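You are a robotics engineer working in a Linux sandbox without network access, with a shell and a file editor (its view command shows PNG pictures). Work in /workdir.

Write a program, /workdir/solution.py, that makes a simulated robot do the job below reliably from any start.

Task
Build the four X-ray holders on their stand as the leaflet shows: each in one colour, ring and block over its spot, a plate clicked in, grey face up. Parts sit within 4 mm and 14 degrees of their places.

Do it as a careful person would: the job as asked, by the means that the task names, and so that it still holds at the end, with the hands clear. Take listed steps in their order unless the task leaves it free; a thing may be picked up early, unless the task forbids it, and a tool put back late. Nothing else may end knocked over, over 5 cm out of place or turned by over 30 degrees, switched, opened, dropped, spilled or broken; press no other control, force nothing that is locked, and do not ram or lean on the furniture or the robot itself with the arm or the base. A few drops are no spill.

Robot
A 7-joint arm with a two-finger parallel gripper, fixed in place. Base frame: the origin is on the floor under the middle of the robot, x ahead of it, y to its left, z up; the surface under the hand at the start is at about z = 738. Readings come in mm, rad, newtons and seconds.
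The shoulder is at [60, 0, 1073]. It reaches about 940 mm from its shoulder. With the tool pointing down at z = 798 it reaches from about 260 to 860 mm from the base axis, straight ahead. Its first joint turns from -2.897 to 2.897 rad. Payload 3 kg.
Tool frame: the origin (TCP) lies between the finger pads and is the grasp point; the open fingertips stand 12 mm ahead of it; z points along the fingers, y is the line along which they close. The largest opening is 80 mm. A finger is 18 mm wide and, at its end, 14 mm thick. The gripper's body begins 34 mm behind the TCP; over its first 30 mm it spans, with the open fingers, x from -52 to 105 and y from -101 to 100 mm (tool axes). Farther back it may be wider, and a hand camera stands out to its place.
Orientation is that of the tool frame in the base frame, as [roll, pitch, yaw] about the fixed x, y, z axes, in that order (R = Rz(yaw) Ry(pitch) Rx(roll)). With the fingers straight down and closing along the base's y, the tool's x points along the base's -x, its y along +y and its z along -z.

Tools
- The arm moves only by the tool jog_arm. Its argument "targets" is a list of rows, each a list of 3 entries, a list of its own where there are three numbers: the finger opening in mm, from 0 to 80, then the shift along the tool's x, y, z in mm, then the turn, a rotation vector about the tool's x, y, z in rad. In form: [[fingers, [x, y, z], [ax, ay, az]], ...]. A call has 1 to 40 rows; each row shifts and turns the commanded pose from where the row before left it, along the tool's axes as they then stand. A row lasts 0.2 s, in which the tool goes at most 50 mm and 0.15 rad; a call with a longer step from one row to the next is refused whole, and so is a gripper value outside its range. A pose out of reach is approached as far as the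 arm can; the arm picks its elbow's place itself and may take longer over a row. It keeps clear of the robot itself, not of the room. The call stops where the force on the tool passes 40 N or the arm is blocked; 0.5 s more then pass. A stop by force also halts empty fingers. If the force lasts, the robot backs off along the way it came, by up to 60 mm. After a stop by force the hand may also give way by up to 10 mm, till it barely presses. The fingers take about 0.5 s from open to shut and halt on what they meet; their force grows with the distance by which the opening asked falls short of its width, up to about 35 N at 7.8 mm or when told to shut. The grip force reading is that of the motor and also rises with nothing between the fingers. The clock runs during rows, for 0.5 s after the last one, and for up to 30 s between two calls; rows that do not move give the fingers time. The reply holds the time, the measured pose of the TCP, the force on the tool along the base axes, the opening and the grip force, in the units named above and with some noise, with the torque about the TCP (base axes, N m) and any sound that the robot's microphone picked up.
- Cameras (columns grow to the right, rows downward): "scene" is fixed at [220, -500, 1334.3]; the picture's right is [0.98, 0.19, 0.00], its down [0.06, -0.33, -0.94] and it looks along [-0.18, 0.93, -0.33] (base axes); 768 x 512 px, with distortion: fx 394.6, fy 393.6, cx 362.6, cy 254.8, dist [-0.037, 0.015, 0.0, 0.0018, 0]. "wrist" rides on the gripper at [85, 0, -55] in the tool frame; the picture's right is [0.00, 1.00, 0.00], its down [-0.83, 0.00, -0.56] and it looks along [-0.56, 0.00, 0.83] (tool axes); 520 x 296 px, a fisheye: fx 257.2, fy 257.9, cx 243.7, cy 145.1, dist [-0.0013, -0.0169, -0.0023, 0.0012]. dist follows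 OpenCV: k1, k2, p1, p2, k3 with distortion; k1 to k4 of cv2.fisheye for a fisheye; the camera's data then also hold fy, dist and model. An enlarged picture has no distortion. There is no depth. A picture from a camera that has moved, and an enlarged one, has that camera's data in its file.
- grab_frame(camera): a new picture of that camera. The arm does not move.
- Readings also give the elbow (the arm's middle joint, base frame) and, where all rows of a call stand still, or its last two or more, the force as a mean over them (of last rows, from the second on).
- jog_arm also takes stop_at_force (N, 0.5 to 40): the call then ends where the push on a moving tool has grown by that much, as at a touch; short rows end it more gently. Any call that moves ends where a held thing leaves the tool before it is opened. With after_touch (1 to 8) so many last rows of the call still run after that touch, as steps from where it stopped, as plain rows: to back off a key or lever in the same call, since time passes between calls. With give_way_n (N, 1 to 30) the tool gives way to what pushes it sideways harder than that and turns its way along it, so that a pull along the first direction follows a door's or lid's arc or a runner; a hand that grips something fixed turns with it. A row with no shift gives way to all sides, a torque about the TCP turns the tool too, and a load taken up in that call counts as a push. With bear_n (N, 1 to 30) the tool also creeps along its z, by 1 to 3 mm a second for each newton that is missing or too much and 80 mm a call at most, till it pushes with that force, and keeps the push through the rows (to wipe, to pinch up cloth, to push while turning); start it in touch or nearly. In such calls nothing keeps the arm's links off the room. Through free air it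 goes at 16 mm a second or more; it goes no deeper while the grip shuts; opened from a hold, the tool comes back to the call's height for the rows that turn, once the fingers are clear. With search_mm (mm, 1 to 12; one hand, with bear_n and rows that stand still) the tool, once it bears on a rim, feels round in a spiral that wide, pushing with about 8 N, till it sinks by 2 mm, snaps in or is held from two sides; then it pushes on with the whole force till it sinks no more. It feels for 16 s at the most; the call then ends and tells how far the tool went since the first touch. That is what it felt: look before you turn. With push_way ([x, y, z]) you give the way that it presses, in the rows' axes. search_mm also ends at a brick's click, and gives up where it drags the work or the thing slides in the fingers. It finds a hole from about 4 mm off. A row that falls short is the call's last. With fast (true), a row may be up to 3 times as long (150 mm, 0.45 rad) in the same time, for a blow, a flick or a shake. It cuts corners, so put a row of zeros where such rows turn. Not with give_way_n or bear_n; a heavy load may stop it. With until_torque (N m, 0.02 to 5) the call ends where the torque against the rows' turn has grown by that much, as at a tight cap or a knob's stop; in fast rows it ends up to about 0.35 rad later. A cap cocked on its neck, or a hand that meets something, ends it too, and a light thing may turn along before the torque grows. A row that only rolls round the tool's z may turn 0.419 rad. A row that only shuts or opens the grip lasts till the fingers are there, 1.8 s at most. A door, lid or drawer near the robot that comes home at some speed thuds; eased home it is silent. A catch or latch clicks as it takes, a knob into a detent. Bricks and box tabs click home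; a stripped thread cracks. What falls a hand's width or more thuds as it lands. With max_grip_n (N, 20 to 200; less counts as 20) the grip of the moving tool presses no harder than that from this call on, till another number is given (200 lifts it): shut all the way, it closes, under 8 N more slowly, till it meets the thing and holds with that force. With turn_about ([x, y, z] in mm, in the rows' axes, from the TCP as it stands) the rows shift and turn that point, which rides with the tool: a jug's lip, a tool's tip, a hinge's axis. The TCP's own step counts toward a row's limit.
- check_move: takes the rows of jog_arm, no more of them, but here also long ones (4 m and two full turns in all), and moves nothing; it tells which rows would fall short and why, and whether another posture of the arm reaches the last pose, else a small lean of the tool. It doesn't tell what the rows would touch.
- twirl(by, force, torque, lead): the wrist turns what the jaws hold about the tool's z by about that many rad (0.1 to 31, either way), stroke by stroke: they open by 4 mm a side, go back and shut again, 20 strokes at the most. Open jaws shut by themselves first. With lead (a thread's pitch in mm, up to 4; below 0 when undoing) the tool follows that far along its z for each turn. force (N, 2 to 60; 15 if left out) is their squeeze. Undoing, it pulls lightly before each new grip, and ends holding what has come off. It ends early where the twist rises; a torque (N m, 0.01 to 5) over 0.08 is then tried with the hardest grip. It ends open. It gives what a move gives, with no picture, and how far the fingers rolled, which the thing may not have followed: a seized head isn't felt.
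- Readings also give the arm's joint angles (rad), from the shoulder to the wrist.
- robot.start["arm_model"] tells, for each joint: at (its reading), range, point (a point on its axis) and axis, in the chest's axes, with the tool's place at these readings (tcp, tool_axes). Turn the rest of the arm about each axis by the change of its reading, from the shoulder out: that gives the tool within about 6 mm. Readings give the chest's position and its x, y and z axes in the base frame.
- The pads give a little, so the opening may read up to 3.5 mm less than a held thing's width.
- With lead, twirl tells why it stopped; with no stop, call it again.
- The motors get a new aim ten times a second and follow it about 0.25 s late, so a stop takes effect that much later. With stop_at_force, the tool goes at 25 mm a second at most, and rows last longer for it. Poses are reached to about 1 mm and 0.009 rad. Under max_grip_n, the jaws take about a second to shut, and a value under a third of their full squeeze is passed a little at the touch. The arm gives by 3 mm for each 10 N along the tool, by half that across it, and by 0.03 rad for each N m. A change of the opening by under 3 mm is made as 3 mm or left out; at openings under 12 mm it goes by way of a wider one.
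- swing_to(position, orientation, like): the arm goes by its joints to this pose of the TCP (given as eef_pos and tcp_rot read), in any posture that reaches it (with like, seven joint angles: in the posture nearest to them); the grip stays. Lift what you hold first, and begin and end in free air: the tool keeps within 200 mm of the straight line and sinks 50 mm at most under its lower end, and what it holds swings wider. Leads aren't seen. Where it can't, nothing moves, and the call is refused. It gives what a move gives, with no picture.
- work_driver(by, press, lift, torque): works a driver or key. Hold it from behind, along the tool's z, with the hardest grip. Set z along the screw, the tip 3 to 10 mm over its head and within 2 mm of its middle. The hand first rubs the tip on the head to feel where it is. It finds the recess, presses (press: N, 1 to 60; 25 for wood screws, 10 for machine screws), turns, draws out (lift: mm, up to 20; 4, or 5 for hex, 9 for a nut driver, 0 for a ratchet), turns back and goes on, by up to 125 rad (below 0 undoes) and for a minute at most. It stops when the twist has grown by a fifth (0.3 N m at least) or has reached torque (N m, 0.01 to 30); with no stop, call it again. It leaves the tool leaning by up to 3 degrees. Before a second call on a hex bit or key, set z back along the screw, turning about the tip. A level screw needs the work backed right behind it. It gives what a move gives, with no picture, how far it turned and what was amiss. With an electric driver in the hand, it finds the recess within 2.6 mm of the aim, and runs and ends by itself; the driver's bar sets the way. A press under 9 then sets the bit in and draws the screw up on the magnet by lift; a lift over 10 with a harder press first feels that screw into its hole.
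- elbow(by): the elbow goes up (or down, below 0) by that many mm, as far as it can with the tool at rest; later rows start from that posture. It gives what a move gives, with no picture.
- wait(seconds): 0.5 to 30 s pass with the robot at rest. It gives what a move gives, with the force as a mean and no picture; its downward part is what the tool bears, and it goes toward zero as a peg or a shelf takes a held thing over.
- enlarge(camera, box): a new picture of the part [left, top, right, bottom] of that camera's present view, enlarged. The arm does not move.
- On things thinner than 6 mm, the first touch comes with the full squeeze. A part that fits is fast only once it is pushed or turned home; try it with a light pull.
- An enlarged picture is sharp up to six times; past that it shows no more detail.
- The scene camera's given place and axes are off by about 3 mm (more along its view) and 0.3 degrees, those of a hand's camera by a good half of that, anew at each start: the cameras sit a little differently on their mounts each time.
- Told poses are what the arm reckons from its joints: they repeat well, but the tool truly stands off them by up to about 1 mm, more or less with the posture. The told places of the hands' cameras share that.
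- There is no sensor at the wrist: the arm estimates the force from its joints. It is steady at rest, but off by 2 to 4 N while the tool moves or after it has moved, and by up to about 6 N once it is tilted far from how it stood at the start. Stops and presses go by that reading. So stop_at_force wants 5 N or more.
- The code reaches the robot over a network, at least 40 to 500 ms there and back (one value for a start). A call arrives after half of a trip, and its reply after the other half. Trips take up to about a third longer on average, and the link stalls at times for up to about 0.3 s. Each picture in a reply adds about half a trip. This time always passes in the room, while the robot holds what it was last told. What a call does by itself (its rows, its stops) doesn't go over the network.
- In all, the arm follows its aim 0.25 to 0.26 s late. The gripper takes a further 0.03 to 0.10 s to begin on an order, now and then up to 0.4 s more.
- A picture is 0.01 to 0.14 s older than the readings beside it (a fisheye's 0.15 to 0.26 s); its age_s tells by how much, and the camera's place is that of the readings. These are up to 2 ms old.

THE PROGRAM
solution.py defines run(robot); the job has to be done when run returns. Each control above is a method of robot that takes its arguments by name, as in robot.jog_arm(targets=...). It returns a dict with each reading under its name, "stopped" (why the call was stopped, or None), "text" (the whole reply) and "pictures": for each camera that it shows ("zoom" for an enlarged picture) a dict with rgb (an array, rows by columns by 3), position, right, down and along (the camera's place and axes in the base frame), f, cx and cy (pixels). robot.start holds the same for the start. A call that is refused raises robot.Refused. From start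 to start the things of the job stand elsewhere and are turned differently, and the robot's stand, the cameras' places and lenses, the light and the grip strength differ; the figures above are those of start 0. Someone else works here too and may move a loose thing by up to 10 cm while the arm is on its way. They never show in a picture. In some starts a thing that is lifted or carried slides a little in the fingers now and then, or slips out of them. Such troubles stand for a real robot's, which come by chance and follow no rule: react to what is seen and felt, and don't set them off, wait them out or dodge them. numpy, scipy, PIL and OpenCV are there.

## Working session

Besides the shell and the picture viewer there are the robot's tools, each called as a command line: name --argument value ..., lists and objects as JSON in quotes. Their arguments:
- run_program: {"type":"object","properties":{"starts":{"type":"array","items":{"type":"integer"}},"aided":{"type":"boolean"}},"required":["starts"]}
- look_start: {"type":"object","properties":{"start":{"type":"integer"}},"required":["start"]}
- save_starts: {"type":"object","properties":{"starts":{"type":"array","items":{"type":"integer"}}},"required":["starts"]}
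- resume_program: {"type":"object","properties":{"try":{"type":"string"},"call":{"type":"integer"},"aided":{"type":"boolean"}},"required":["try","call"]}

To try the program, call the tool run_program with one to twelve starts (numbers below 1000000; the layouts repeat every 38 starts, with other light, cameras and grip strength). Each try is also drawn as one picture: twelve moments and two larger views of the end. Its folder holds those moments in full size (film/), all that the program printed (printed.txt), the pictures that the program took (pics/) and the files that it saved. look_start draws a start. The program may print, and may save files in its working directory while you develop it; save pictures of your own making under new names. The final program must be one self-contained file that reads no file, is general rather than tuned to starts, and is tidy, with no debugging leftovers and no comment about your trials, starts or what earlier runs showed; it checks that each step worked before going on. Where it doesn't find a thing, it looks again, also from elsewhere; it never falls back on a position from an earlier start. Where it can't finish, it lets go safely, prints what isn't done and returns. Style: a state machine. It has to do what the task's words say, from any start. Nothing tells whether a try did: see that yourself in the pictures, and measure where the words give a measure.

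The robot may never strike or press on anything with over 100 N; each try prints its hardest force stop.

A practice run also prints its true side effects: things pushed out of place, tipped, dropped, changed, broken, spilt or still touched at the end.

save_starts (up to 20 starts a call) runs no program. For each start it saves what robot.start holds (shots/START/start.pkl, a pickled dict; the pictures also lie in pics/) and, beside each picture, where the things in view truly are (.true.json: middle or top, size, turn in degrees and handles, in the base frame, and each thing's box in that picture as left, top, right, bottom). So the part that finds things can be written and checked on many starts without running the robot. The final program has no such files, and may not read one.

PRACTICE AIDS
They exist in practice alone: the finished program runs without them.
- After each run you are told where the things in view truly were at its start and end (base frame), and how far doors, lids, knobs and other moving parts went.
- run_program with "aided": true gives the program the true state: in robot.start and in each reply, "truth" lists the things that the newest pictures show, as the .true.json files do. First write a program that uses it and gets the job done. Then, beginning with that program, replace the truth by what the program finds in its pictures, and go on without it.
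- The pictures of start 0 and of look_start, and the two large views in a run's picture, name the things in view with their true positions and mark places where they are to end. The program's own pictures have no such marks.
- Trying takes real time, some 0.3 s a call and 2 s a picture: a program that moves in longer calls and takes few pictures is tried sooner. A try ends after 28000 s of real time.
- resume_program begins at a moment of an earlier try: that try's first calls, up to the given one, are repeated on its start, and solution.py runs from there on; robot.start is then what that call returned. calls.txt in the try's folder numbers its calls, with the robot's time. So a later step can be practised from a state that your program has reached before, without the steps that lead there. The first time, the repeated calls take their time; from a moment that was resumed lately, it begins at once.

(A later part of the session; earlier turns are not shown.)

```bash
cd /workdir && cat src/60_job.py src/90_dev.py
```

```text
# ---------------------------------------------------------------- the job

State = enum.Enum("State", "FIND_STAND CALIBRATE SURVEY CHOOSE LOCATE SEARCH PLAN GRASP LAY_DOWN CARRY ALIGN "
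                           "INSERT VERIFY PRESS RECOVER INSPECT PARK DONE")
MOST_TRIES, MOST_SETBACKS = 14, 60
LIGHT_PUSH, FIRM_PUSH = 10, 29
IN_HAND = (3, 0.5, 3, 0.015, 0.15, 0.03)
PROBES = [(0, 0), (0, 0), (1, 0), (-1, 0), (0, 1), (0, -1)]
SURVEY_VIEWS = [(-250, -120, 0), (250, -120, 0), (0, -150, 0)]
SEARCH_VIEWS = SURVEY_VIEWS + [(0, -20, 60), (0, -20, -60), (330, 40, 0), (-400, -150, 0), (420, -200, 0), (-200, 40, 0)]


class Job:
    """The state machine. Each state is a method that returns the next state or raises Setback."""

    def __init__(self, robot):
        self.hand = Hand(robot)
        self.parts, self.grasps = [], []
        self.part = self.pick = self.held = self.last_seen = None
        self.setbacks = self.probes = 0

    def run(self):
        state = State.FIND_STAND
        while state is not State.DONE:
            try:
                state = getattr(self, state.name.lower())()
            except Setback as setback:
                print(f"{state.name}, {self.part or 'the stand'}: {setback}")
                self.setbacks += 1
                if state is State.PARK:
                    break
                state = State.RECOVER if self.setbacks < MOST_SETBACKS else State.PARK
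        missing = [str(part) for part in self.parts if not part.done] if self.parts else ["all, as no stand was found"]
        print("Not done: " + "; ".join(missing) if missing else "All four holders are built.")

    # ---- looking

    def room(self, *without):
        return Room(self.hand, [part for part in self.parts if part.pose is not None and part not in without])

    def holder_of(self, part):
        """The part, and what is already mounted of its holder."""
        return [other for other in self.parts if other.colour == part.colour and (other.done or other is part)]

    def mask(self, pictures, *without):
        """Notes what may hide things in the pictures: the hand, and all known parts but those given."""
        for picture in pictures:
            picture.hiders = picture.hand + self.room(*without).bodies
        return pictures

    def photo(self, points, *without):
        return self.mask([self.hand.photo(points)], *without)[0]

    def look(self, point, size, swerve, slope, distance, *without):
        """A picture of what lies within size of a point, taken from swerve degrees beside the robot's side."""
        outward, room = self.hand.outward(point), self.room()
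        heading = np.degrees(np.arctan2(outward[1], outward[0])) + swerve
        room.travel(room.viewpoint(point, heading, slope, distance, self.room(*without).bodies), 80)
        return self.photo(point + size * sphere(30), *without)

    def overview(self, x, y, swerve):
        return self.look(np.array([x, y, 30.0]), 200, swerve, 22, 380)

    def measure(self, part, swerve):
        """Finds a loose part at or near its known place, from two sides; tells whether it is there."""
        kind = part.kind
        for _ in range(2):
            slope, middle = 48 if kind is ARM and part.pose[2, 2] > 0.7 else 28, part.middle()
            pictures = [self.look(middle, kind.solid.radius + 22, swerve + side, slope, 220, part) for side in (-25, 25)]
            found = best_of(itertools.chain([fit_loose(pictures, part, part.pose)], finds(pictures[::-1], part)), 0.9)
            part.pose = found.pose if found.share > LIKELY else None
            if part.pose is None or norm(part.middle() - middle) < 25:
                break
        return part.pose is not None

    def seek(self, part, views):
        """Looks for a loose part from one place after another; tells whether it was found."""
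        for view in views:
            pictures = [self.overview(*view)]
            for seen in sorted(sightings(pictures[0], part), key=merit, reverse=True)[:2]:
                if ground(seen.pose[:3, 3], 90) == STAND_Z:
                    pictures[1:] = pictures[1:] or [self.overview(*view[:2], view[2] + 50)]
                part.pose = ranged(pictures, pictures[0].eye, part, seen.pose)
                if self.measure(part, view[2]):
                    return True
        return False

    def measure_held(self, *also):
        """Measures how the part lies in the fingers, where it may have slid or swung; returns the picture if it shows."""
        hand, part = self.hand, self.part
        self.check_hold()
        corners = place(hand.pose @ self.held, part.kind.solid.corners)
        picture = self.photo(np.vstack([corners + 8 * way for way in sphere(12)] + list(also)), part)
        pads = picture.tool @ shift(z=PAD_MIDDLE)
        slips = sorted(itertools.product(range(-72, 73, 6), (0, 6, 12)), key=lambda slip: abs(slip[0]) + slip[1])
        poses = [up(pads @ turn(Y * rad(swing)) @ shift(z=-PAD_MIDDLE) @ self.held, -slide) for swing, slide in slips]
        found = best_of((fit([picture], part.looks(pose), pose, IN_HAND, WIDE[1:] + (0.5,), pads) for pose in poses), SURE)
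        if found.share < LIKELY:
            return None
        self.held = inv(picture.tool) @ found.pose
        return picture

    def measure_holder(self, part):
        """Looks at the part's holder from two sides and notes which of its parts sit in their seats."""
        socket, *mounted = self.holder_of(part)
        for sides, slope in (((-30, 30), 52), ((55, -55), 40)):
            point = place(socket.pose, [0, -15, 95])
            pictures = [self.look(point, 75, side, slope, 205, socket, *mounted) for side in sides]
            for other in mounted:
                other.pose = other.seat() if other.base.pose is not None else None
            for other in mounted:
                other.done = other.base.done and self.is_seated(other, self.mask(pictures, other))
            if all(other.done for other in mounted):
                break

    @staticmethod
    def is_seated(part, pictures):
        found = fit_seated(pictures, part)
        if found.share < 0.75:
            higher = [fit_loose(pictures, part, up(part.seat(), height)) for height in np.arange(0, part.kind.lead + 5, 7)]
            found = max([found] + higher, key=merit)
        part.pose = found.pose if found.share > LIKELY else None
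        return part.pose is not None and part.is_home()

    def check_hold(self):
        if not -3 < self.hand.width - self.pick.grasp.width < 2:
            raise Setback("it is not in the fingers")

    def let_go(self, way):
        """Opens the fingers a little and draws them off by that shift."""
        hand = self.hand
        if self.held is not None:
            self.part.pose, self.held = hand.pose @ self.held, None
        hand.grip(min(hand.width + 10, 80))
        hand.move(shift(*way) @ hand.aim, 100)

    # ---- the states

    def find_stand(self):
        hand = self.hand
        picture = hand.photo()
        coloured = np.argwhere(sum(picture.likeness(colour) for colour in ("teal", "purple", "green")) > 0.6)
        toward = np.median(picture.at_height(coloured[:, ::-1], SURFACE_Z), 0) if len(coloured) > 50 else hand.pose[:3, 3]
        for swerve in rad([0, -25, 25, -50, 50, -75, 75]):
            pose = turn(Z * (np.arctan2(toward[1], toward[0]) + swerve)) @ shift(520, 0, SURFACE_Z + 310) @ POINTING_DOWN
            hand.swing(pose, hand.reaches(pose)[0][0])
            guess = guess_stand(hand.photo(), SURFACE_Z + 25)
            if guess:
                hand.work_in(guess[0])
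                self.parts = [part for x, colour in zip(SOCKETS_X, guess[1]) for part in holder(colour, shift(x))]
                return State.CALIBRATE
        return State.DONE

    def calibrate(self):
        """Measures the stand from three sides, and with it the camera's true place on the hand."""
        hand, sockets = self.hand, [part for part in self.parts if part.kind is STATION]
        looks = [(shape, socket.colour) for shape, socket in zip(STATIONS, sockets)]
        pictures = []
        for swerve, slope, distance in ((0, 35, 380), (-65, 40, 380), (0, 20, 300), (65, 40, 380)):
            pictures.append(self.look(np.array([0, -30, 30.0]), 155, swerve, slope, distance, *sockets))
        rough = fit(pictures[:1], looks, np.eye(4), (20, 20, 20, 0.001, 0.001, 0.1), (20, 14, 10) + WIDE, np.eye(4))
        found, mount = fit_mount(pictures, looks, rough.pose)
        if found.share < 0.5:
            hand.work_in(np.eye(4))
            self.parts = []
            raise Setback("it is not where it seemed to be")
        hand.mount = mount
        hand.work_in(hand.frame @ found.pose)
        return State.SURVEY

    def survey(self):
        """Notes where all parts lie, so that the hand keeps clear of them."""
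        pictures = [self.overview(*view) for view in SURVEY_VIEWS]
        unsure = []
        for part in (part for kind in STEPS for part in self.parts if part.kind is kind):
            found = best_of(finds(self.mask(pictures), part), 0.8)
            part.pose = found.pose
            unsure += [part] if found.share < 0.75 or part.kind in (RING, BLOCK) else []
        for part in sorted(unsure, key=lambda part: np.inf if part.pose is None else part.middle()[0]):
            if part.pose is None or not self.measure(part, 0):
                self.seek(part, SEARCH_VIEWS)
        return State.CHOOSE

    def choose(self):
        """The next part in the leaflet's order. A lost one is sought first; one that gave trouble waits its turn."""
        for kind in STEPS:
            ready = [part for before, part in zip(self.parts, self.parts[1:]) if part.kind is kind and before.done
                     and not part.done and self.holder_of(part)[-1] is part and part.tries < MOST_TRIES]
            if ready:
                self.part = min(ready, key=lambda part: (-1, 0) if part.pose is None else (part.tries // 4, part.middle()[1]))
                self.part.tries += 1
                return State.LOCATE
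        return State.INSPECT

    def locate(self):
        part = self.part
        if part.pose is not None:
            self.last_seen = part.middle()
            if self.measure(part, (0, 0, 45, -45)[part.tries % 4]):
                return State.VERIFY if part.is_home() else State.PLAN
        return State.SEARCH

    def search(self):
        part = self.part
        nearby = [] if self.last_seen is None else [(*np.clip(self.last_seen[:2], (-350, -250), (350, -20)), 0)]
        if self.seek(part, nearby + SEARCH_VIEWS):
            return State.VERIFY if part.is_home() else State.PLAN
        part.tries += 4
        raise Setback("it is nowhere to be seen")

    def plan(self):
        """Chooses a grip that can mount the part, or else one that can lay it down better."""
        part, kind, room = self.part, self.part.kind, self.room(self.part)
        margin = 1.2 if part.tries < 4 else 0.0
        self.grasps = self.room(*self.holder_of(part)).mounting(part, [grasp for grasp in kind.grasps if grasp.final])
        picks = list(itertools.islice(room.picks(kind, part.pose, self.grasps, margin), 12))
        if picks:
            self.pick = min(picks, key=lambda pick: pick.cost)
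            return State.GRASP
        others = [grasp._replace(cost=2 * grasp.cost + best_tumble(kind, grasp).cost, final=False) for grasp in kind.grasps
                  if min(tilt(part.pose @ symmetry @ grasp.tool) for symmetry in kind.symmetries) < 75]
        for self.pick in itertools.islice(room.picks(kind, part.pose, others, margin), 25):
            if room.lay_down_pose(kind, self.pick.grasp, self.grasps) is not None:
                return State.GRASP
        part.tries += 2
        raise Setback("there is no room to grip it")

    def grasp(self):
        hand, part, pick = self.hand, self.part, self.pick
        self.room().travel(pick.pose @ pick.grasp.tool @ shift(z=-STANDOFF), pick.opening)
        found = fit_again(self.photo(part.middle() + (part.kind.solid.radius + 5) * sphere(30), part), part, pick.pose)
        if found.share < LIKELY or apart(found.pose, pick.pose, pick.grasp.tool[:3, 3])[0] > 3:
            raise Setback("it has moved")
        if not hand.move(found.pose @ pick.grasp.tool, 25, rest=1, stop_at_force=8):
            raise Setback("the fingers met something")
        hand.grip(0, max_grip_n=20 if part.kind is PLATE else 200)
        self.check_hold()
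        self.held = inv(hand.pose) @ found.pose
        hand.go(up(hand.aim, 35), 50)
        return State.CARRY if pick.grasp.final else State.LAY_DOWN

    def lay_down(self):
        part, room = self.part, self.room(self.part)
        self.measure_held()
        pose = room.lay_down_pose(part.kind, self.pick.grasp._replace(tool=inv(self.held)), self.grasps)
        if pose is None:
            raise Setback("there is no room to lay it down")
        room.travel(up(pose @ inv(self.held), 25), 0, place(self.held, part.kind.coarse))
        self.check_hold()
        self.hand.sink(25, 6, 20)
        self.let_go(-STANDOFF * self.hand.aim[:3, 2])
        if self.pick.grasp.final and part.kind is not ARM:
            self.measure_holder(part.base)
        return State.CHOOSE

    def carry(self):
        part = self.part
        self.check_hold()
        self.room(part).travel(up(part.seat() @ inv(self.held), part.kind.lead + 22), 0, place(self.held, part.kind.coarse))
        self.probes = 0
        return State.ALIGN

    def align(self):
        """Brings the part right over its seat, by the way in which it is seen to lie in the fingers."""
        hand, part, kind = self.hand, self.part, self.part.kind
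        for _ in range(5):
            picture = self.measure_held(place(up(part.seat(), kind.lead - 15), kind.solid.corners * 1.3))
            grasp = self.pick.grasp._replace(tool=inv(self.held))
            if picture is None or not self.room(*self.holder_of(part)).mounting(part, [grasp]):
                break
            part.pose = hand.pose @ self.held
            base = fit_again(self.mask([picture], part.base)[0], part.base, part.base.pose)
            if base.share < 0.35 and base.length > 30:
                break
            part.base.pose = base.pose if base.share > SURE else part.base.pose
            over = shift(*np.multiply(PROBES[self.probes], kind.funnel), kind.lead + 8) @ part.seat() @ inv(self.held)
            length, degrees = apart(hand.pose, over)
            if length < 3 and degrees < 1.5:
                hand.creep(up(over, -6), self.held[:3, 3])
                return State.INSERT
            hand.go(over, 60, rest=2)
        return State.LAY_DOWN

    def insert(self):
        """Lowers the part into its seat; where it catches, it is aligned anew and tried a little aside."""
        hand, part, kind = self.hand, self.part, self.part.kind
        start, end = hand.aim, up(part.seat() @ inv(self.held), kind.release)[2, 3]
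        idle, hand.clicked = hand.push, False

        def is_home():
            return hand.clicked or hand.pose[2, 3] < end - 2 if kind is PLATE else hand.pose[2, 3] < end + 2

        hand.sink(hand.pose[2, 3] - end + 1.5, 7, 20)
        entered = kind is PLATE or hand.pose[2, 3] < start[2, 3] - 6
        if is_home() or hand.bear_down(idle + (FIRM_PUSH if entered else LIGHT_PUSH), is_home):
            part.pressed |= hand.clicked
            self.let_go(30 * Z)
            return State.VERIFY
        hand.go(up(start, 8), 50)
        self.probes += 1
        return State.ALIGN if self.probes < len(PROBES) else State.LAY_DOWN

    def verify(self):
        part = self.part
        self.last_seen = place(part.seat(), part.kind.solid.middle)
        self.measure_holder(part)
        part.done &= part.pressed
        if not part.done and part.base.done and part.pose is not None and part.is_in_line() and part.tries < MOST_TRIES:
            return State.PRESS
        return State.CHOOSE

    def press(self):
        """Presses a part that stands proud of its seat home with the fingertips."""
        hand, part = self.hand, self.part
        tool, opening = part.kind.push
        part.tries += 2
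        end = part.seat() @ tool
        height = part.pose[2, 3] - part.seat()[2, 3] + 8
        self.room().travel(up(end, part.kind.lead + 20), opening)
        idle, hand.clicked = hand.push, False
        hand.sink(part.kind.lead + 20 - height, 7, 25)
        hand.sink(height, 7, 15)
        hand.bear_down(idle + FIRM_PUSH, lambda: hand.clicked or part.kind is not PLATE and hand.pose[2, 3] < end[2, 3] + 1)
        hand.go(up(end, part.kind.lead + 20), 100)
        part.pressed = True
        return State.VERIFY

    def recover(self):
        """Frees the hand after a setback. A part that it still holds is laid down, not dropped."""
        hand = self.hand
        if self.held is not None and hand.width > 2 and self.part.tries < MOST_TRIES:
            self.part.tries += 1
            hand.move(up(hand.aim, 30), 100)
            return State.LAY_DOWN
        if self.held is not None:
            self.last_seen, self.part.pose, self.held = hand.pose[:3, 3], None, None
        self.let_go(-30 * hand.aim[:3, 2])
        return State.CHOOSE if self.parts else State.FIND_STAND

    def inspect(self):
        """A last look at each holder, as later work may have disturbed it."""
        done = [part for part in self.parts if part.done]
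        for self.part in done:
            if self.part.kind is ARM:
                self.measure_holder(self.part)
        return State.PARK if all(part.done for part in done) else State.CHOOSE

    def park(self):
        self.hand.move(up(self.hand.aim, max(0, 280 - self.hand.aim[2, 3])))
        return State.DONE


def run(robot):
    Job(robot).run()


# ================= development logging =================
import pickle, time, traceback
np.set_printoptions(suppress=True, linewidth=200, precision=2)
LOG = []
import builtins, io
DETAIL = io.StringIO()
def dprint(*a): builtins.print(*a, file=DETAIL)
def PRINT(*a): dprint('!!', *a); builtins.print(*a)
print = PRINT
OPT = dict(verbose=1, stop=None, resume=None)
def fmt(T): return '%s r%s' % (T[:3, 3].round(2), np.degrees(rotvec(T)).round(1))
class Spy:
    def __init__(s, robot): s.r = robot; s.start = robot.start; s.Refused = robot.Refused; s.n = OPT.get('call', 0); s.last = robot.start; s.truth = robot.start.get('truth')
    def __getattr__(s, name):
        def f(**kw):
            s.n += 1
            r = getattr(s.r, name)(**kw)
            if r.get('truth'): s.truth = r['truth']
            if name in ('grab_frame', 'enlarge'): s.data = list(r['pictures'].values())[0]
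            else: s.last = r
            return r
        return f
_photo = Hand.photo
def photo(self, points=None):
    p = _photo(self, points); d = dict(self.robot.data); d['rgb'] = cv2.imencode('.png', np.ascontiguousarray(d['rgb']))[1]
    p.entry = dict(data=d, frame=self.frame, mount=self.mount, white=self.white, width=self.width, n=self.robot.n, fits=[], snap=snap(JOB), state=JOB.now, part=str(JOB.part))
    LOG.append(p.entry); p.index = len(LOG) - 1
    return p
Hand.photo = photo
_call = Hand.call
def call(self, control, **kw):
    ok = _call(self, control, **kw); r = self.robot.last
    extra = [l for l in r['text'].split('\n') if l.split(':')[0] not in BASEKEYS]
    if OPT['verbose'] > 1 or not ok or extra or (OPT['verbose'] and JOB.now in ('INSERT', 'PRESS')):
        dprint('    #%d %s t%.1f at %s F%s w%.1f %s %s' % (self.robot.n, control, r['clock'], self.pose[:3, 3].round(1), (np.array(r['force']) @ self.frame[:3, :3]).round(1), r['width'], r['stopped'] or '', extra or ''))
    return ok
Hand.call = call
BASEKEYS = ['clock', 'eef_pos', 'tcp_rot', 'force', 'moment', 'width', 'finger_force', 'joint angles', 'elbow', 'chest position', 'chest axes', 'mean force', "joints allow a turn about the tool's z of"]
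_fit = fit
def fit(pictures, looks, *a, **k):
    f = _fit(pictures, looks, *a, **k)
    name = next((k.name for k in STEPS + (STATION,) if looks[0][0] in (k.looks[0][0], k.under[0][0])), 'stand')
    for p in pictures:
        if hasattr(p, 'entry'): p.entry['fits'].append((name, looks[0][1], f.pose, f.share, f.length))
    FITS.append((name, looks[0][1], [getattr(p, 'index', -1) for p in pictures], f))
    return f
FITS = []
def snap(j):
    return dict(parts=[(p.kind.name, p.colour, None if p.pose is None else p.pose.tolist(), bool(p.done), p.tries) for p in j.parts],
                frame=j.hand.frame.tolist(), mount=j.hand.mount.tolist(), aim=j.hand.aim.tolist(), opening=j.hand.opening,
                part=j.parts.index(j.part) if j.part in j.parts else None, held=None if j.held is None else j.held.tolist(),
                width=j.pick.grasp.width if j.pick else 0)
def restore(j, s):
    j.hand.work_in(np.array(s['frame'])); j.hand.mount = np.array(s['mount']); j.hand.aim = np.array(s['aim']); j.hand.opening = s['opening']
    j.parts = [p for k, c, T, d, t in s['parts'] if k == 'socket' for p in holder(c, np.array(T))]
    for p, (k, c, T, d, t) in zip(j.parts, s['parts']): p.pose, p.done, p.tries = None if T is None else np.array(T), d, t
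    j.part = None if s['part'] is None else j.parts[s['part']]
    j.held = None if s['held'] is None else np.array(s['held'])
    for p in j.parts: p.pressed |= p.done
    if j.part and j.part.base.done: j.grasps = j.room(*j.holder_of(j.part)).mounting(j.part, [g for g in j.part.kind.grasps if g.final])
    j.pick = Pick(0, Grasp(np.eye(4) if j.held is None else inv(j.held), s['width'], 0, True), None, 0)
SNAPS = []
class Stop(Exception): pass
def wrap(name):
    inner = getattr(Job, name.lower())
    def outer(self):
        self.now = name; t = time.process_time(); n = self.hand.robot.n; FITS.clear(); SNAPS.append((n, name, snap(self)))
        if OPT['stop'] and OPT['stop'](self, name): raise Stop
        try: return inner(self)
        finally:
            if name != 'CHOOSE':
                dprint('%s %s calls %d-%d t%.0f cpu %.1f' % (name, self.part or '', n, self.hand.robot.n, self.hand.robot.last.get('clock', 0), time.process_time() - t))
            groups = {}
            for k, c, idx, f in FITS: groups.setdefault((k, c, tuple(idx)), []).append(f)
            for (k, c, idx), fs in groups.items():
                f = max(fs, key=merit); dprint('    fit %s %s pics %s x%d share %.2f n%d %s' % (c, k, list(idx), len(fs), f.share, f.length, fmt(f.pose)))
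            if name == 'PLAN' and self.pick:
                g = self.pick.grasp; dprint('    pick cost %.1f opening %.0f tilt %.0f pad %s dir %s tumble %s' % (self.pick.cost, self.pick.opening, tilt(self.pick.pose @ g.tool), place(g.tool, 3 * Z).round(1), g.tool[:3, 2].round(2), not g.final))
            if name == 'ALIGN' and self.held is not None: dprint('    held vs grasp', fmt(self.pick.grasp.tool @ self.held), 'seat', fmt(self.part.seat()), 'now', fmt(self.hand.pose @ self.held))
            if name in ('VERIFY', 'LOCATE', 'SEARCH', 'ALIGN') and self.hand.robot.truth and self.part:
                for t in self.hand.robot.truth:
                    c = place(inv(self.hand.frame), t['centre']); p = self.part; T = self.hand.pose @ self.held if self.held is not None else p.pose
                    if t['name'].endswith(p.kind.name) and (t['name'].startswith(p.colour) or p.kind is PLATE and (T is None or norm(c - T[:3, 3]) < 30)):
                        dprint('    TRUTH', c.round(1), 'tilt', t['tilt'], 'mine', None if T is None else place(T, p.kind.solid.middle).round(1))
    setattr(Job, name.lower(), outer)
for _s in State:
    if hasattr(Job, _s.name.lower()): wrap(_s.name)
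def run(robot):
    global JOB
    LOG.clear(); SNAPS.clear()
    JOB = Job(Spy(robot)); JOB.now = ''
    try:
        if OPT['resume']:
            name, s = OPT['resume']; restore(JOB, s); JOB.hand.photo()
            if OPT.get('script'): OPT['script'](JOB)
            else:
                JOB.find_stand = lambda: State[name]; JOB.run()
        else: JOB.run()
    except Stop: PRINT('STOPPED by dev')
    except Exception: PRINT(traceback.format_exc())
    finally:
        dprint('frame', twist(JOB.hand.frame).round(4).tolist(), 'mount', twist(inv(MOUNT) @ JOB.hand.mount).round(4).tolist())
        open('detail.txt', 'w').write(DETAIL.getvalue()); DETAIL.seek(0); DETAIL.truncate()
        pickle.dump(dict(log=LOG, snaps=SNAPS), open('log.pkl', 'wb'))
```

```bash
cd /workdir && cat build.py chain.py drops.py mk.sh show.py ed.py py evsurvey.py; ls runs; nproc
```

```text
"""build.py [final] [stop=EXPR] [resume=RUN:CALL] [v=N] [script=FILE]"""
import sys,glob,pickle
a=dict((x.split('=',1)+[''])[:2] for x in sys.argv[1:])
s=''.join(open(f).read().rstrip('\n')+('\n\n' if f.endswith('00_head.py') else '\n\n\n') for f in sorted(glob.glob('/workdir/src/[0-7][0-9]_*.py'))).rstrip()+'\n'
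if 'final' not in a:
    s+=open('/workdir/src/90_dev.py').read()
    if 'stop' in a: s+="OPT['stop']=lambda j,name: %s\n"%a['stop']
    if 'v' in a: s+="OPT['verbose']=%s\n"%a['v']
    if 'resume' in a:
        run,n=a['resume'].split(':'); S=pickle.load(open(glob.glob(f'/workdir/runs/{run}*/log.pkl')[0],'rb'))['snaps']
        n,name,snap=[x for x in S if x[0]==int(n)][0]; print('resume',n,name)
        s+="OPT['resume']=%r; OPT['call']=%d\n"%((name,snap),n)
    if 'script' in a: s+=open(a['script']).read()+"\nOPT['script']=globals().get('script')\n"
open('/workdir/solution.py','w').write(s); compile(s,'s','exec'); print(s.count('\n'),'lines')
from show import *
np.set_printoptions(precision=2,suppress=True,linewidth=200)
j=job_at('015_start3',180,'PLAN'); hand=j.hand
for p in j.parts:
    if not p.done: p.pose=None
for kind,rests in ((BLOCK,BLOCK.rests),(RING,RING.rests),(PLATE,[-Z,Z]),(ARM,[unit(np.array([0,1,.06])),unit(np.array([0,1,-.1]))])):
    part=[p for p in j.parts if p.kind is kind][1]; j.part=part
    for q in j.parts:
        if q.colour==part.colour and q.kind in STEPS:
            q.done=STEPS.index(q.kind)<STEPS.index(kind); q.pose=q.seat() if q.done else None
    for down in rests:
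      for yaw in (0,90,180,270):
        T=turn(Z*rad(yaw))@tip_onto(down,-Z)@shift(*-kind.solid.middle); T=shift(-230,-200,-place(T,kind.solid.corners)[:,2].min())@T
        part.pose=T; part.tries=1; t0=time.time()
        try: j.plan()
        except Setback as e: print(kind.name,down,yaw,e); continue
        g=j.pick.grasp; t=best_tumble(kind,g)
        print(kind.name,down,yaw,'FINAL' if g.final else 'rel %s land %s drop %.1f reltilt %.0f'%(t.down,t.landing,t.drop,angle(t.down,g.tool[:3,2])),'tilt %.0f'%tilt(j.pick.pose@g.tool),'pad',place(g.tool,5*Z).round(0),'dir',g.tool[:3,2],'w',g.width,'%.1fs'%(time.time()-t0))
    part.pose=None
def script(j):
    """Drops parts from the hand and lets the state machine get them back into a mounting grip."""
    rng=np.random.default_rng(SEED); hand=j.hand
    def drive(part,state):
        trail=[]
        while state is not State.CARRY:
            if state is State.CHOOSE:
                part.tries+=1; state=State.LOCATE
                if part.tries>8: return False,trail
            if state is State.PLAN: trail.append('(%.0f,%.0f,%.0f) d%s'%(*part.middle(),(-part.pose[2,:3]).round(1)))
            try: state=getattr(j,state.name.lower())()
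            except Setback as s: trail.append('%s!%s'%(state.name,s)); state=State.RECOVER
        return True,trail
    for kind,colour,count,lean in TRIALS:
        part=j.part=[p for p in j.parts if p.kind.name==kind and p.colour==colour][0]
        if not part.base.done:
            socket=[p for p in j.parts if p.kind is STATION and p.colour==colour][0]; part.base=socket
        part.tries=0; ok,trail=drive(part,State.CHOOSE); print(part,'start',ok,trail)
        for k in range(count):
            if not ok: break
            n=hand.robot.n; shown=j.measure_held()
            if shown is None or sum(apart(np.eye(4),j.pick.grasp.tool@j.held))>5: print('   in hand',shown is not None,fmt(j.pick.grasp.tool@j.held))
            for _ in range(200):
                p=np.r_[AT(part,rng),rng.uniform(110,170)+(100 if kind=='arm' else 0)]
                T=shift(*p)@turn(Z*rng.uniform(0,6.3))@turn(X*rad(rng.uniform(*lean)))@turn(Z*rng.uniform(0,6.3))@POINTING_DOWN
                if hand.reaches(T)[1][0] and j.room(part).open_above(T,80,15): break
            try: j.room(part).travel(T,0,place(j.held,part.kind.coarse)); hand.grip(hand.width+14); hand.grip(0)
            except Setback: pass
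            part.tries=0; ok,trail=drive(part,State.RECOVER); print('  #%d'%n,ok,trail)
        if ok: j.pick=j.pick._replace(grasp=j.pick.grasp._replace(final=False)); j.lay_down(); j.measure(part,0)
#!/bin/bash
# mk.sh RUN:CALL SEED TRIALS [AT]
( cat drops.py; echo "SEED=$2; TRIALS=$3"; echo "AT=lambda part,rng: ${4:-np.clip(part.middle()[:2],(-270,-190),(270,-60))+rng.normal(0,15,2)}" ) > tmp/s.py
python3 build.py resume=$1 script=tmp/s.py
"""show.py RUN idx,idx,... [cols] [scale] [raw]"""
import sys
from dev2 import *
def load(run): return pickle.load(open(glob.glob(f'/workdir/runs/{run}*/log.pkl')[0],'rb'))
KINDS={k.name:k for k in STEPS+(STATION,)}
def parts_of(s):
    parts=[p for k,c,T,d,t in s['parts'] if k=='socket' for p in holder(c,np.array(T))]
    for p,(k,c,T,d,t) in zip(parts,s['parts']): p.pose,p.done,p.tries=None if T is None else np.array(T),d,t
    return parts
def pic_of(e,without=None):
    d=dict(e['data']); d['rgb']=cv2.imdecode(d['rgb'],1)
    p=Picture(d,inv(e['frame']),e['mount'],e['white'])
    p.hiders=[(FINGER,p.tool@turn(Z*a)@shift(y=e['width']/2-0.7)) for a in (0,np.pi)]+[(PALM,p.tool)]
    p.raw=d['rgb']
    if without is not None: p.hiders+=[(FIXTURES,np.eye(4))]+[(q.kind.solid,q.pose) for q in parts_of(e['snap']) if q.pose is not None and (q.colour+' '+q.kind.name) not in without]
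    return p
def show(L,idx,cols=3,scale=1,raw=False,out='tmp/a.png'):
    ims=[]
    for i in idx:
        e=L[i]; p=pic_of(e); best={}
        for k,c,T,sh,n in e['fits']:
            if k in KINDS and ((k,c) not in best or merit(Fit(T,sh,n))>merit(best[k,c])): best[k,c]=Fit(T,sh,n)
        p.rgb=p.raw
        im=draw(p,[] if raw else [(s,f.pose) for (k,c),f in best.items() for s,_ in KINDS[k].looks if f.share>0.2])
        cv2.putText(im,'%d #%d %s'%(i,e['n'],e['state']),(4,16),0,0.55,(0,0,255),2)
        ims.append(im)
    mont(ims,out,cols,scale)
if __name__=='__main__':
    a=sys.argv; idx=[j for x in a[2].split(',') for j in (range(int(x.split('-')[0]),int(x.split('-')[1])+1) if '-' in x else [int(x)])]
    show(load(a[1])['log'],idx,int(a[3]) if len(a)>3 else 3,float(a[4]) if len(a)>4 else 1,len(a)>5)
class FakeRobot:
    Refused=RuntimeError
    def __init__(s): s.start=start(0)
def job_at(run,n,name=None):
    S=[x for x in load(run)['snaps'] if x[0]==n and name in (None,x[1])][0][2]
    j=Job(FakeRobot()); j.hand.work_in(np.array(S['frame'])); j.hand.mount=np.array(S['mount']); j.hand.aim=j.hand.pose=np.array(S['aim'])
    j.parts=parts_of(S); j.part=None if S['part'] is None else j.parts[S['part']]; j.held=None if S['held'] is None else np.array(S['held'])
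    return j
def fmt(T): return '%s r%s' % (T[:3, 3].round(2), np.degrees(rotvec(T)).round(1))
def sub(f,a,b):
    f='/workdir/src/'+[x for x in __import__('os').listdir('/workdir/src') if x.startswith(f)][0]
    s=open(f).read(); assert s.count(a)==1,(f,a[:60],s.count(a)); open(f,'w').write(s.replace(a,b))
def swap(f,start,end,new):
    """replace from start up to (not including) end"""
    f='/workdir/src/'+[x for x in __import__('os').listdir('/workdir/src') if x.startswith(f)][0]
    s=open(f).read(); assert s.count(start)==1,(start,s.count(start)); i=s.index(start); j=s.index(end,i+1) if end else len(s)
    open(f,'w').write(s[:i]+new+s[j:])
#!/bin/bash
PYTHONPATH=$PYTHONPATH:/workdir exec python3 "$@"
from show import *
import sys
np.set_printoptions(precision=1,suppress=True,linewidth=200)
for run in sys.argv[1:]:
    D=load(run); L=[e for e in D['log'] if e['state']=='SURVEY'][:3]
    j=job_at(run,[s for s in D['snaps'] if s[1]=='SURVEY'][0][0],'SURVEY')
    ref={}
    for n,name,s in D['snaps']:
        if name=='PLAN': k,c,T,d,t=s['parts'][s['part']]; ref.setdefault((k,c),np.array(T))
    pics=[pic_of(e) for e in L]
    for p in pics: p.hand=p.hiders
    t0=time.time(); out=[]
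    for part in (p for k in STEPS for p in j.parts if p.kind is k):
        f=best_of(finds(j.mask(pics),part),SURE); part.pose=f.pose; R=ref.get((part.kind.name,part.colour))
        if part.kind in (RING,BLOCK) or f.share<.8: out.append('%s %s %.2f %s'%(part.colour[0],part.kind.name,f.share,'-' if R is None or f.pose is None else '%.1f'%norm(place(R,part.kind.coarse)-place(f.pose,part.kind.coarse),axis=1).max()))
    print(run,'%.0fs'%(time.time()-t0),' | '.join(out))
002_start0
003_start0
004_start2
005_start2
006_start0
007_start2
008_start2
009_start0
010_start0
011_start0
012_start0
013_start0
014_start0
015_start1
015_start2
015_start3
016_start2
017_start2
018_start2
019_start2
020_start2
021_start1
022_start1
023_start1
2
```

View /workdir/start0/pics/000_scene.png

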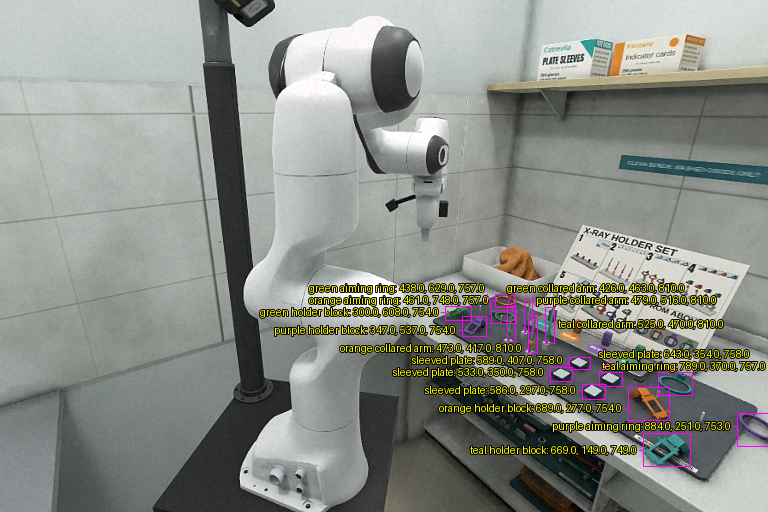

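```bash
cd /workdir && cat runs/022_start1/printed.txt | head -40; ./py chain.py
```

```text
the orange holder's block start True ['(110,-281,5) d[ 1.   0.  -0.3]', '(199,-228,6) d[ 0.  -0.5 -0.9]']
  #108 False ['(257,-177,21) d[0.9 0.3 0. ]', '(212,-225,22) d[ 0.9  0.3 -0. ]', 'PLAN!there is no room to grip it', '(212,-225,22) d[0.9 0.3 0. ]', 'PLAN!there is no room to grip it', '(212,-225,21) d[0.9 0.3 0. ]', 'PLAN!there is no room to grip it']
the green holder's block start True ['(-292,-146,6) d[ 0.  -0.5 -0.9]', 'LAY_DOWN!the arm stopped on its way', '(-278,-197,6) d[-0.  -0.5 -0.9]', 'GRASP!the arm stopped on its way', '(-275,-194,6) d[ 0.  -0.5 -0.9]']
  #216 True ['(-251,-137,15) d[ 1.  -0.  -0.3]', 'GRASP!the arm stopped on its way', '(-260,-156,21) d[ 0.9  0.3 -0. ]', '(-241,-219,22) d[ 0.9  0.3 -0. ]', '(-240,-221,22) d[ 0.9  0.3 -0. ]', '(-256,-238,7) d[ 0.  -0.5 -0.9]']
  #318 False ['(-267,-139,22) d[-0.9  0.3 -0. ]', 'PLAN!there is no room to grip it', '(-267,-138,21) d[-0.9  0.3 -0. ]', 'PLAN!there is no room to grip it', '(-267,-138,21) d[-0.9  0.3 -0. ]', 'PLAN!there is no room to grip it']
block [-0.96  0.   -0.27] 0 rel [-0.44 -0.24 -0.86] land [-0.   -0.49 -0.87] drop 0.8 reltilt 35 tilt 14 pad [6. 0. 8.] dir [-0.87  0.   -0.5 ] w 12 1.1s
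block [-0.96  0.   -0.27] 90 rel [-0.44 -0.24 -0.86] land [-0.   -0.49 -0.87] drop 0.8 reltilt 35 tilt 14 pad [6. 0. 8.] dir [-0.87  0.   -0.5 ] w 12 0.3s
block [-0.96  0.   -0.27] 180 rel [-0.44 -0.24 -0.86] land [-0.   -0.49 -0.87] drop 0.8 reltilt 35 tilt 14 pad [6. 0. 8.] dir [-0.87  0.   -0.5 ] w 12 0.4s
block [-0.96  0.   -0.27] 270 rel [-0.44 -0.24 -0.86] land [-0.   -0.49 -0.87] drop 0.8 reltilt 35 tilt 14 pad [6. 0. 8.] dir [-0.87  0.   -0.5 ] w 12 0.3s
block [-0.94  0.33 -0.  ] 0 rel [-0.44 -0.24 -0.86] land [-0.   -0.49 -0.87] drop 0.8 reltilt 35 tilt 35 pad [6. 0. 8.] dir [-0.87  0.   -0.5 ] w 12 0.4s
block [-0.94  0.33 -0.  ] 90 rel [-0.44 -0.24 -0.86] land [-0.   -0.49 -0.87] drop 0.8 reltilt 35 tilt 35 pad [6. 0. 8.] dir [-0.87  0.   -0.5 ] w 12 0.4s
block [-0.94  0.33 -0.  ] 180 rel [-0.44 -0.24 -0.86] land [-0.   -0.49 -0.87] drop 1.5 reltilt 47 tilt 26 pad [6. 0. 7.] dir [-0.95  0.   -0.31] w 12 0.4s
block [-0.94  0.33 -0.  ] 270 rel [-0.44 -0.24 -0.86] land [-0.   -0.49 -0.87] drop 2.2 reltilt 58 tilt 20 pad [ 6.  0. 16.] dir [-0.99  0.   -0.1 ] w 12 0.4s
block [-0.   -0.49 -0.87] 0 FINAL tilt 29 pad [ 0.  1. 22.] dir [ 0.  0. -1.] w 22 0.2s
block [-0.   -0.49 -0.87] 90 FINAL tilt 29 pad [ 0.  1. 22.] dir [ 0.  0. -1.] w 22 0.2s
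block [-0.   -0.49 -0.87] 180 FINAL tilt 35 pad [ 0.  1. 22.] dir [ 0.    0.1  -0.99] w 22 0.2s
block [-0.   -0.49 -0.87] 270 rel [-0.   -0.49 -0.87] land [-0.   -0.49 -0.87] drop 0.0 reltilt 1 tilt 1 pad [ 0.  2. 22.] dir [ 0.   -0.5  -0.87] w 22 0.4s
block [-0.    0.27  0.96] 0 rel [-0.06 -0.99  0.1 ] land [-0.   -0.49 -0.87] drop 0.0 reltilt 72 tilt 27 pad [ 0.  1. 20.] dir [ 0.   -0.21  0.98] w 22 0.6s
block [-0.    0.27  0.96] 90 rel [-0. -1. -0.] land [-0.   -0.49 -0.87] drop 0.0 reltilt 72 tilt 33 pad [ 0.  1. 20.] dir [ 0.   -0.31  0.95] w 22 0.6s
block [-0.    0.27  0.96] 180 rel [ 0.1  -0.99  0.01] land [-0.   -0.49 -0.87] drop 0.1 reltilt 60 tilt 45 pad [ 0.  2. 20.] dir [ 0.   -0.5   0.87] w 22 0.6s
block [-0.    0.27  0.96] 270 rel [ 0.05 -1.   -0.06] land [-0.   -0.49 -0.87] drop 0.0 reltilt 58 tilt 51 pad [ 0.  2. 20.] dir [ 0.   -0.59  0.81] w 22 0.6s
block [0. 1. 0.] 0 rel [ 0.01 -0.08 -1.  ] land [-0.   -0.49 -0.87] drop 0.0 reltilt 41 tilt 54 pad [  0. -35.  30.] dir [ 0.    0.59 -0.81] w 30 0.3s
block [0. 1. 0.] 90 rel [ 0.05 -0.24 -0.97] land [-0.   -0.49 -0.87] drop 0.0 reltilt 38 tilt 66 pad [  0. -37.  33.] dir [ 0.    0.41 -0.91] w 30 0.3s
block [0. 1. 0.] 180 rel [-0. -0. -1.] land [-0.   -0.49 -0.87] drop 0.0 reltilt 60 tilt 30 pad [  0. -34.  31.] dir [ 0.    0.87 -0.5 ] w 30 0.3s
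block [0. 1. 0.] 270 rel [ 0.01 -0.08 -1.  ] land [-0.   -0.49 -0.87] drop 0.0 reltilt 41 tilt 54 pad [  0. -35.  30.] dir [ 0.    0.59 -0.81] w 30 0.3s
block [0.94 0.33 0.  ] 0 rel [ 0.34 -0.19 -0.92] land [-0.   -0.49 -0.87] drop 1.7 reltilt 41 tilt 35 pad [-6.  0.  8.] dir [ 0.87  0.   -0.5 ] w 12 0.4s
block [0.94 0.33 0.  ] 90 rel [ 0.4  -0.27 -0.87] land [-0.   -0.49 -0.87] drop 4.5 reltilt 38 tilt 35 pad [-6.  0.  8.] dir [ 0.87  0.   -0.5 ] w 12 0.4s
block [0.94 0.33 0.  ] 180 rel [ 0.4  -0.27 -0.87] land [-0.   -0.49 -0.87] drop 4.5 reltilt 38 tilt 35 pad [-6.  0.  8.] dir [ 0.87  0.   -0.5 ] w 12 0.4s
block [0.94 0.33 0.  ] 270 rel [ 0.34 -0.19 -0.92] land [-0.   -0.49 -0.87] drop 1.7 reltilt 41 tilt 35 pad [-6.  0.  8.] dir [ 0.87  0.   -0.5 ] w 12 0.4s
block [ 0.96  0.   -0.27] 0 rel [ 0.34 -0.19 -0.92] land [-0.   -0.49 -0.87] drop 1.7 reltilt 41 tilt 14 pad [-6.  0.  8.] dir [ 0.87  0.   -0.5 ] w 12 0.4s
block [ 0.96  0.   -0.27] 90 rel [ 0.34 -0.19 -0.92] land [-0.   -0.49 -0.87] drop 1.7 reltilt 41 tilt 14 pad [-6.  0.  8.] dir [ 0.87  0.   -0.5 ] w 12 0.4s
block [ 0.96  0.   -0.27] 180 rel [ 0.4  -0.27 -0.87] land [-0.   -0.49 -0.87] drop 4.5 reltilt 38 tilt 14 pad [-6.  0.  8.] dir [ 0.87  0.   -0.5 ] w 12 0.5s
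block [ 0.96  0.   -0.27] 270 rel [ 0.34 -0.19 -0.92] land [-0.   -0.49 -0.87] drop 1.7 reltilt 41 tilt 14 pad [-6.  0.  8.] dir [ 0.87  0.   -0.5 ] w 12 0.4s
ring [-0.78  0.63 -0.  ] 0 rel [-0.05  0.04 -1.  ] land [-0. -0. -1.] drop 0.0 reltilt 32 tilt 55 pad [-16. -59.  11.] dir [-0.51  0.29 -0.81] w 6.5 1.4s
ring [-0.78  0.63 -0.  ] 90 rel [-0.05  0.04 -1.  ] land [-0. -0. -1.] drop 0.0 reltilt 32 tilt 55 pad [-16. -59.  11.] dir [-0.51  0.29 -0.81] w 6.5 0.4s
ring [-0.78  0.63 -0.  ] 180 rel [-0. -0. -1.] land [-0. -0. -1.] drop 0.0 reltilt 48 tilt 46 pad [ 24. -21.  12.] dir [-0.37  0.64 -0.67] w 6.5 0.4s
ring [-0.78  0.63 -0.  ] 270 rel [-0.2   0.14 -0.97] land [-0. -0. -1.] drop 0.0 reltilt 34 tilt 43 pad [-15. -60.  12.] dir [-0.64  0.37 -0.67] w 6.5 0.4s
ring [ 0.   -0.19  0.98] 0 rel [ 0.11 -0.95 -0.3 ] land [-0. -0. -1.] drop 0.0 reltilt 72 tilt 25 pad [0. 5. 9.] dir [ 0.   -0.59  0.81] w 12 0.6s
ring [ 0.   -0.19  0.98] 90 rel [ 0.11 -0.95 -0.3 ] land [-0. -0. -1.] drop 0.0 reltilt 72 tilt 25 pad [0. 5. 9.] dir [ 0.   -0.59  0.81] w 12 0.6s
ring [ 0.   -0.19  0.98] 180 rel [-0.02 -0.94 -0.33] land [-0. -0. -1.] drop 0.0 reltilt 61 tilt 37 pad [0. 6. 6.] dir [ 0.   -0.74  0.67] w 12 0.6s
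ring [ 0.   -0.19  0.98] 270 rel [ 0.08 -0.87 -0.49] land [-0. -0. -1.] drop 0.0 reltilt 60 tilt 49 pad [0. 5. 8.] dir [ 0.   -0.87  0.5 ] w 12 0.6s
ring [-0. -0. -1.] 0 FINAL tilt 6 pad [ 0.  1. 15.] dir [ 0.    0.1  -0.99] w 12 0.3s
ring [-0. -0. -1.] 90 FINAL tilt 6 pad [ 0.  1. 15.] dir [ 0.    0.1  -0.99] w 12 0.3s
ring [-0. -0. -1.] 180 FINAL tilt 6 pad [ 0.  1. 15.] dir [ 0.    0.1  -0.99] w 12 0.3s
ring [-0. -0. -1.] 270 FINAL tilt 6 pad [ 0.  1. 15.] dir [ 0.    0.1  -0.99] w 12 0.3s
ring [0.78 0.63 0.  ] 0 rel [ 0.06  0.08 -1.  ] land [-0. -0. -1.] drop 0.0 reltilt 31 tilt 55 pad [ 16. -59.  11.] dir [ 0.51  0.29 -0.81] w 6.5 0.4s
ring [0.78 0.63 0.  ] 90 rel [ 0.06  0.08 -1.  ] land [-0. -0. -1.] drop 0.0 reltilt 31 tilt 55 pad [ 16. -59.  11.] dir [ 0.51  0.29 -0.81] w 6.5 0.4s
ring [0.78 0.63 0.  ] 180 rel [ 0.06  0.08 -1.  ] land [-0. -0. -1.] drop 0.0 reltilt 31 tilt 57 pad [-23. -20.  11.] dir [ 0.29  0.51 -0.81] w 6.5 0.4s
ring [0.78 0.63 0.  ] 270 rel [ 0.14  0.05 -0.99] land [-0. -0. -1.] drop 0.0 reltilt 52 tilt 31 pad [-15. -12.  12.] dir [ 0.75  0.43 -0.5 ] w 6.5 0.4s
plate [-0. -0. -1.] 0 FINAL tilt 0 pad [0. 0. 6.] dir [ 0.  0. -1.] w 33 0.6s
plate [-0. -0. -1.] 90 FINAL tilt 0 pad [0. 0. 6.] dir [ 0.  0. -1.] w 33 0.3s
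plate [-0. -0. -1.] 180 FINAL tilt 0 pad [0. 0. 6.] dir [ 0.  0. -1.] w 33 0.3s
plate [-0. -0. -1.] 270 FINAL tilt 0 pad [0. 0. 6.] dir [ 0.  0. -1.] w 33 0.3s
plate [0. 0. 1.] 0 rel [-0.46 -0.87 -0.18] land [ 0.  0. -1.] drop 29.8 reltilt 58 tilt 48 pad [  0.  -1. -10.] dir [ 0.   -0.74  0.67] w 33 0.9s
plate [0. 0. 1.] 90 rel [-0.46 -0.87 -0.18] land [ 0.  0. -1.] drop 29.8 reltilt 58 tilt 48 pad [  0.  -1. -10.] dir [ 0.   -0.74  0.67] w 33 1.0s
plate [0. 0. 1.] 180 rel [-0.46 -0.87 -0.18] land [ 0.  0. -1.] drop 29.8 reltilt 58 tilt 48 pad [  0.  -1. -10.] dir [ 0.   -0.74  0.67] w 33 0.9s
plate [0. 0. 1.] 270 rel [-0.46 -0.87 -0.18] land [ 0.  0. -1.] drop 29.8 reltilt 58 tilt 48 pad [  0.  -1. -10.] dir [ 0.   -0.74  0.67] w 33 1.0s
arm [0.   1.   0.06] 0 FINAL tilt 51 pad [ 0. -9. 67.] dir [ 0.    0.67 -0.74] w 4 1.5s
arm [0.   1.   0.06] 90 FINAL tilt 51 pad [  0.  -9. 108.] dir [ 0.    0.67 -0.74] w 4 0.8s
arm [0.   1.   0.06] 180 rel [-0.    1.    0.06] land [-0.    1.    0.06] drop 0.0 reltilt 2 tilt 3 pad [ 0. -1. 47.] dir [0.   0.99 0.1 ] w 13 1.8s
arm [0.   1.   0.06] 270 FINAL tilt 51 pad [ 0. -9. 67.] dir [ 0.    0.67 -0.74] w 4 0.7s
arm [ 0.   1.  -0.1] 0 FINAL tilt 36 pad [  0.  -1. 110.] dir [ 0.    0.74 -0.67] w 4 0.8s
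arm [ 0.   1.  -0.1] 90 FINAL tilt 48 pad [  0.  -1. 110.] dir [ 0.    0.59 -0.81] w 4 0.8s
arm [ 0.   1.  -0.1] 180 rel [0. 1. 0.] land [-0.    1.    0.06] drop 0.0 reltilt 0 tilt 6 pad [  0.  -2. 109.] dir [ 0.  1. -0.] w 4 1.8s
arm [ 0.   1.  -0.1] 270 FINAL tilt 42 pad [ 0. -1. 81.] dir [ 0.    0.67 -0.74] w 4 0.8s
```

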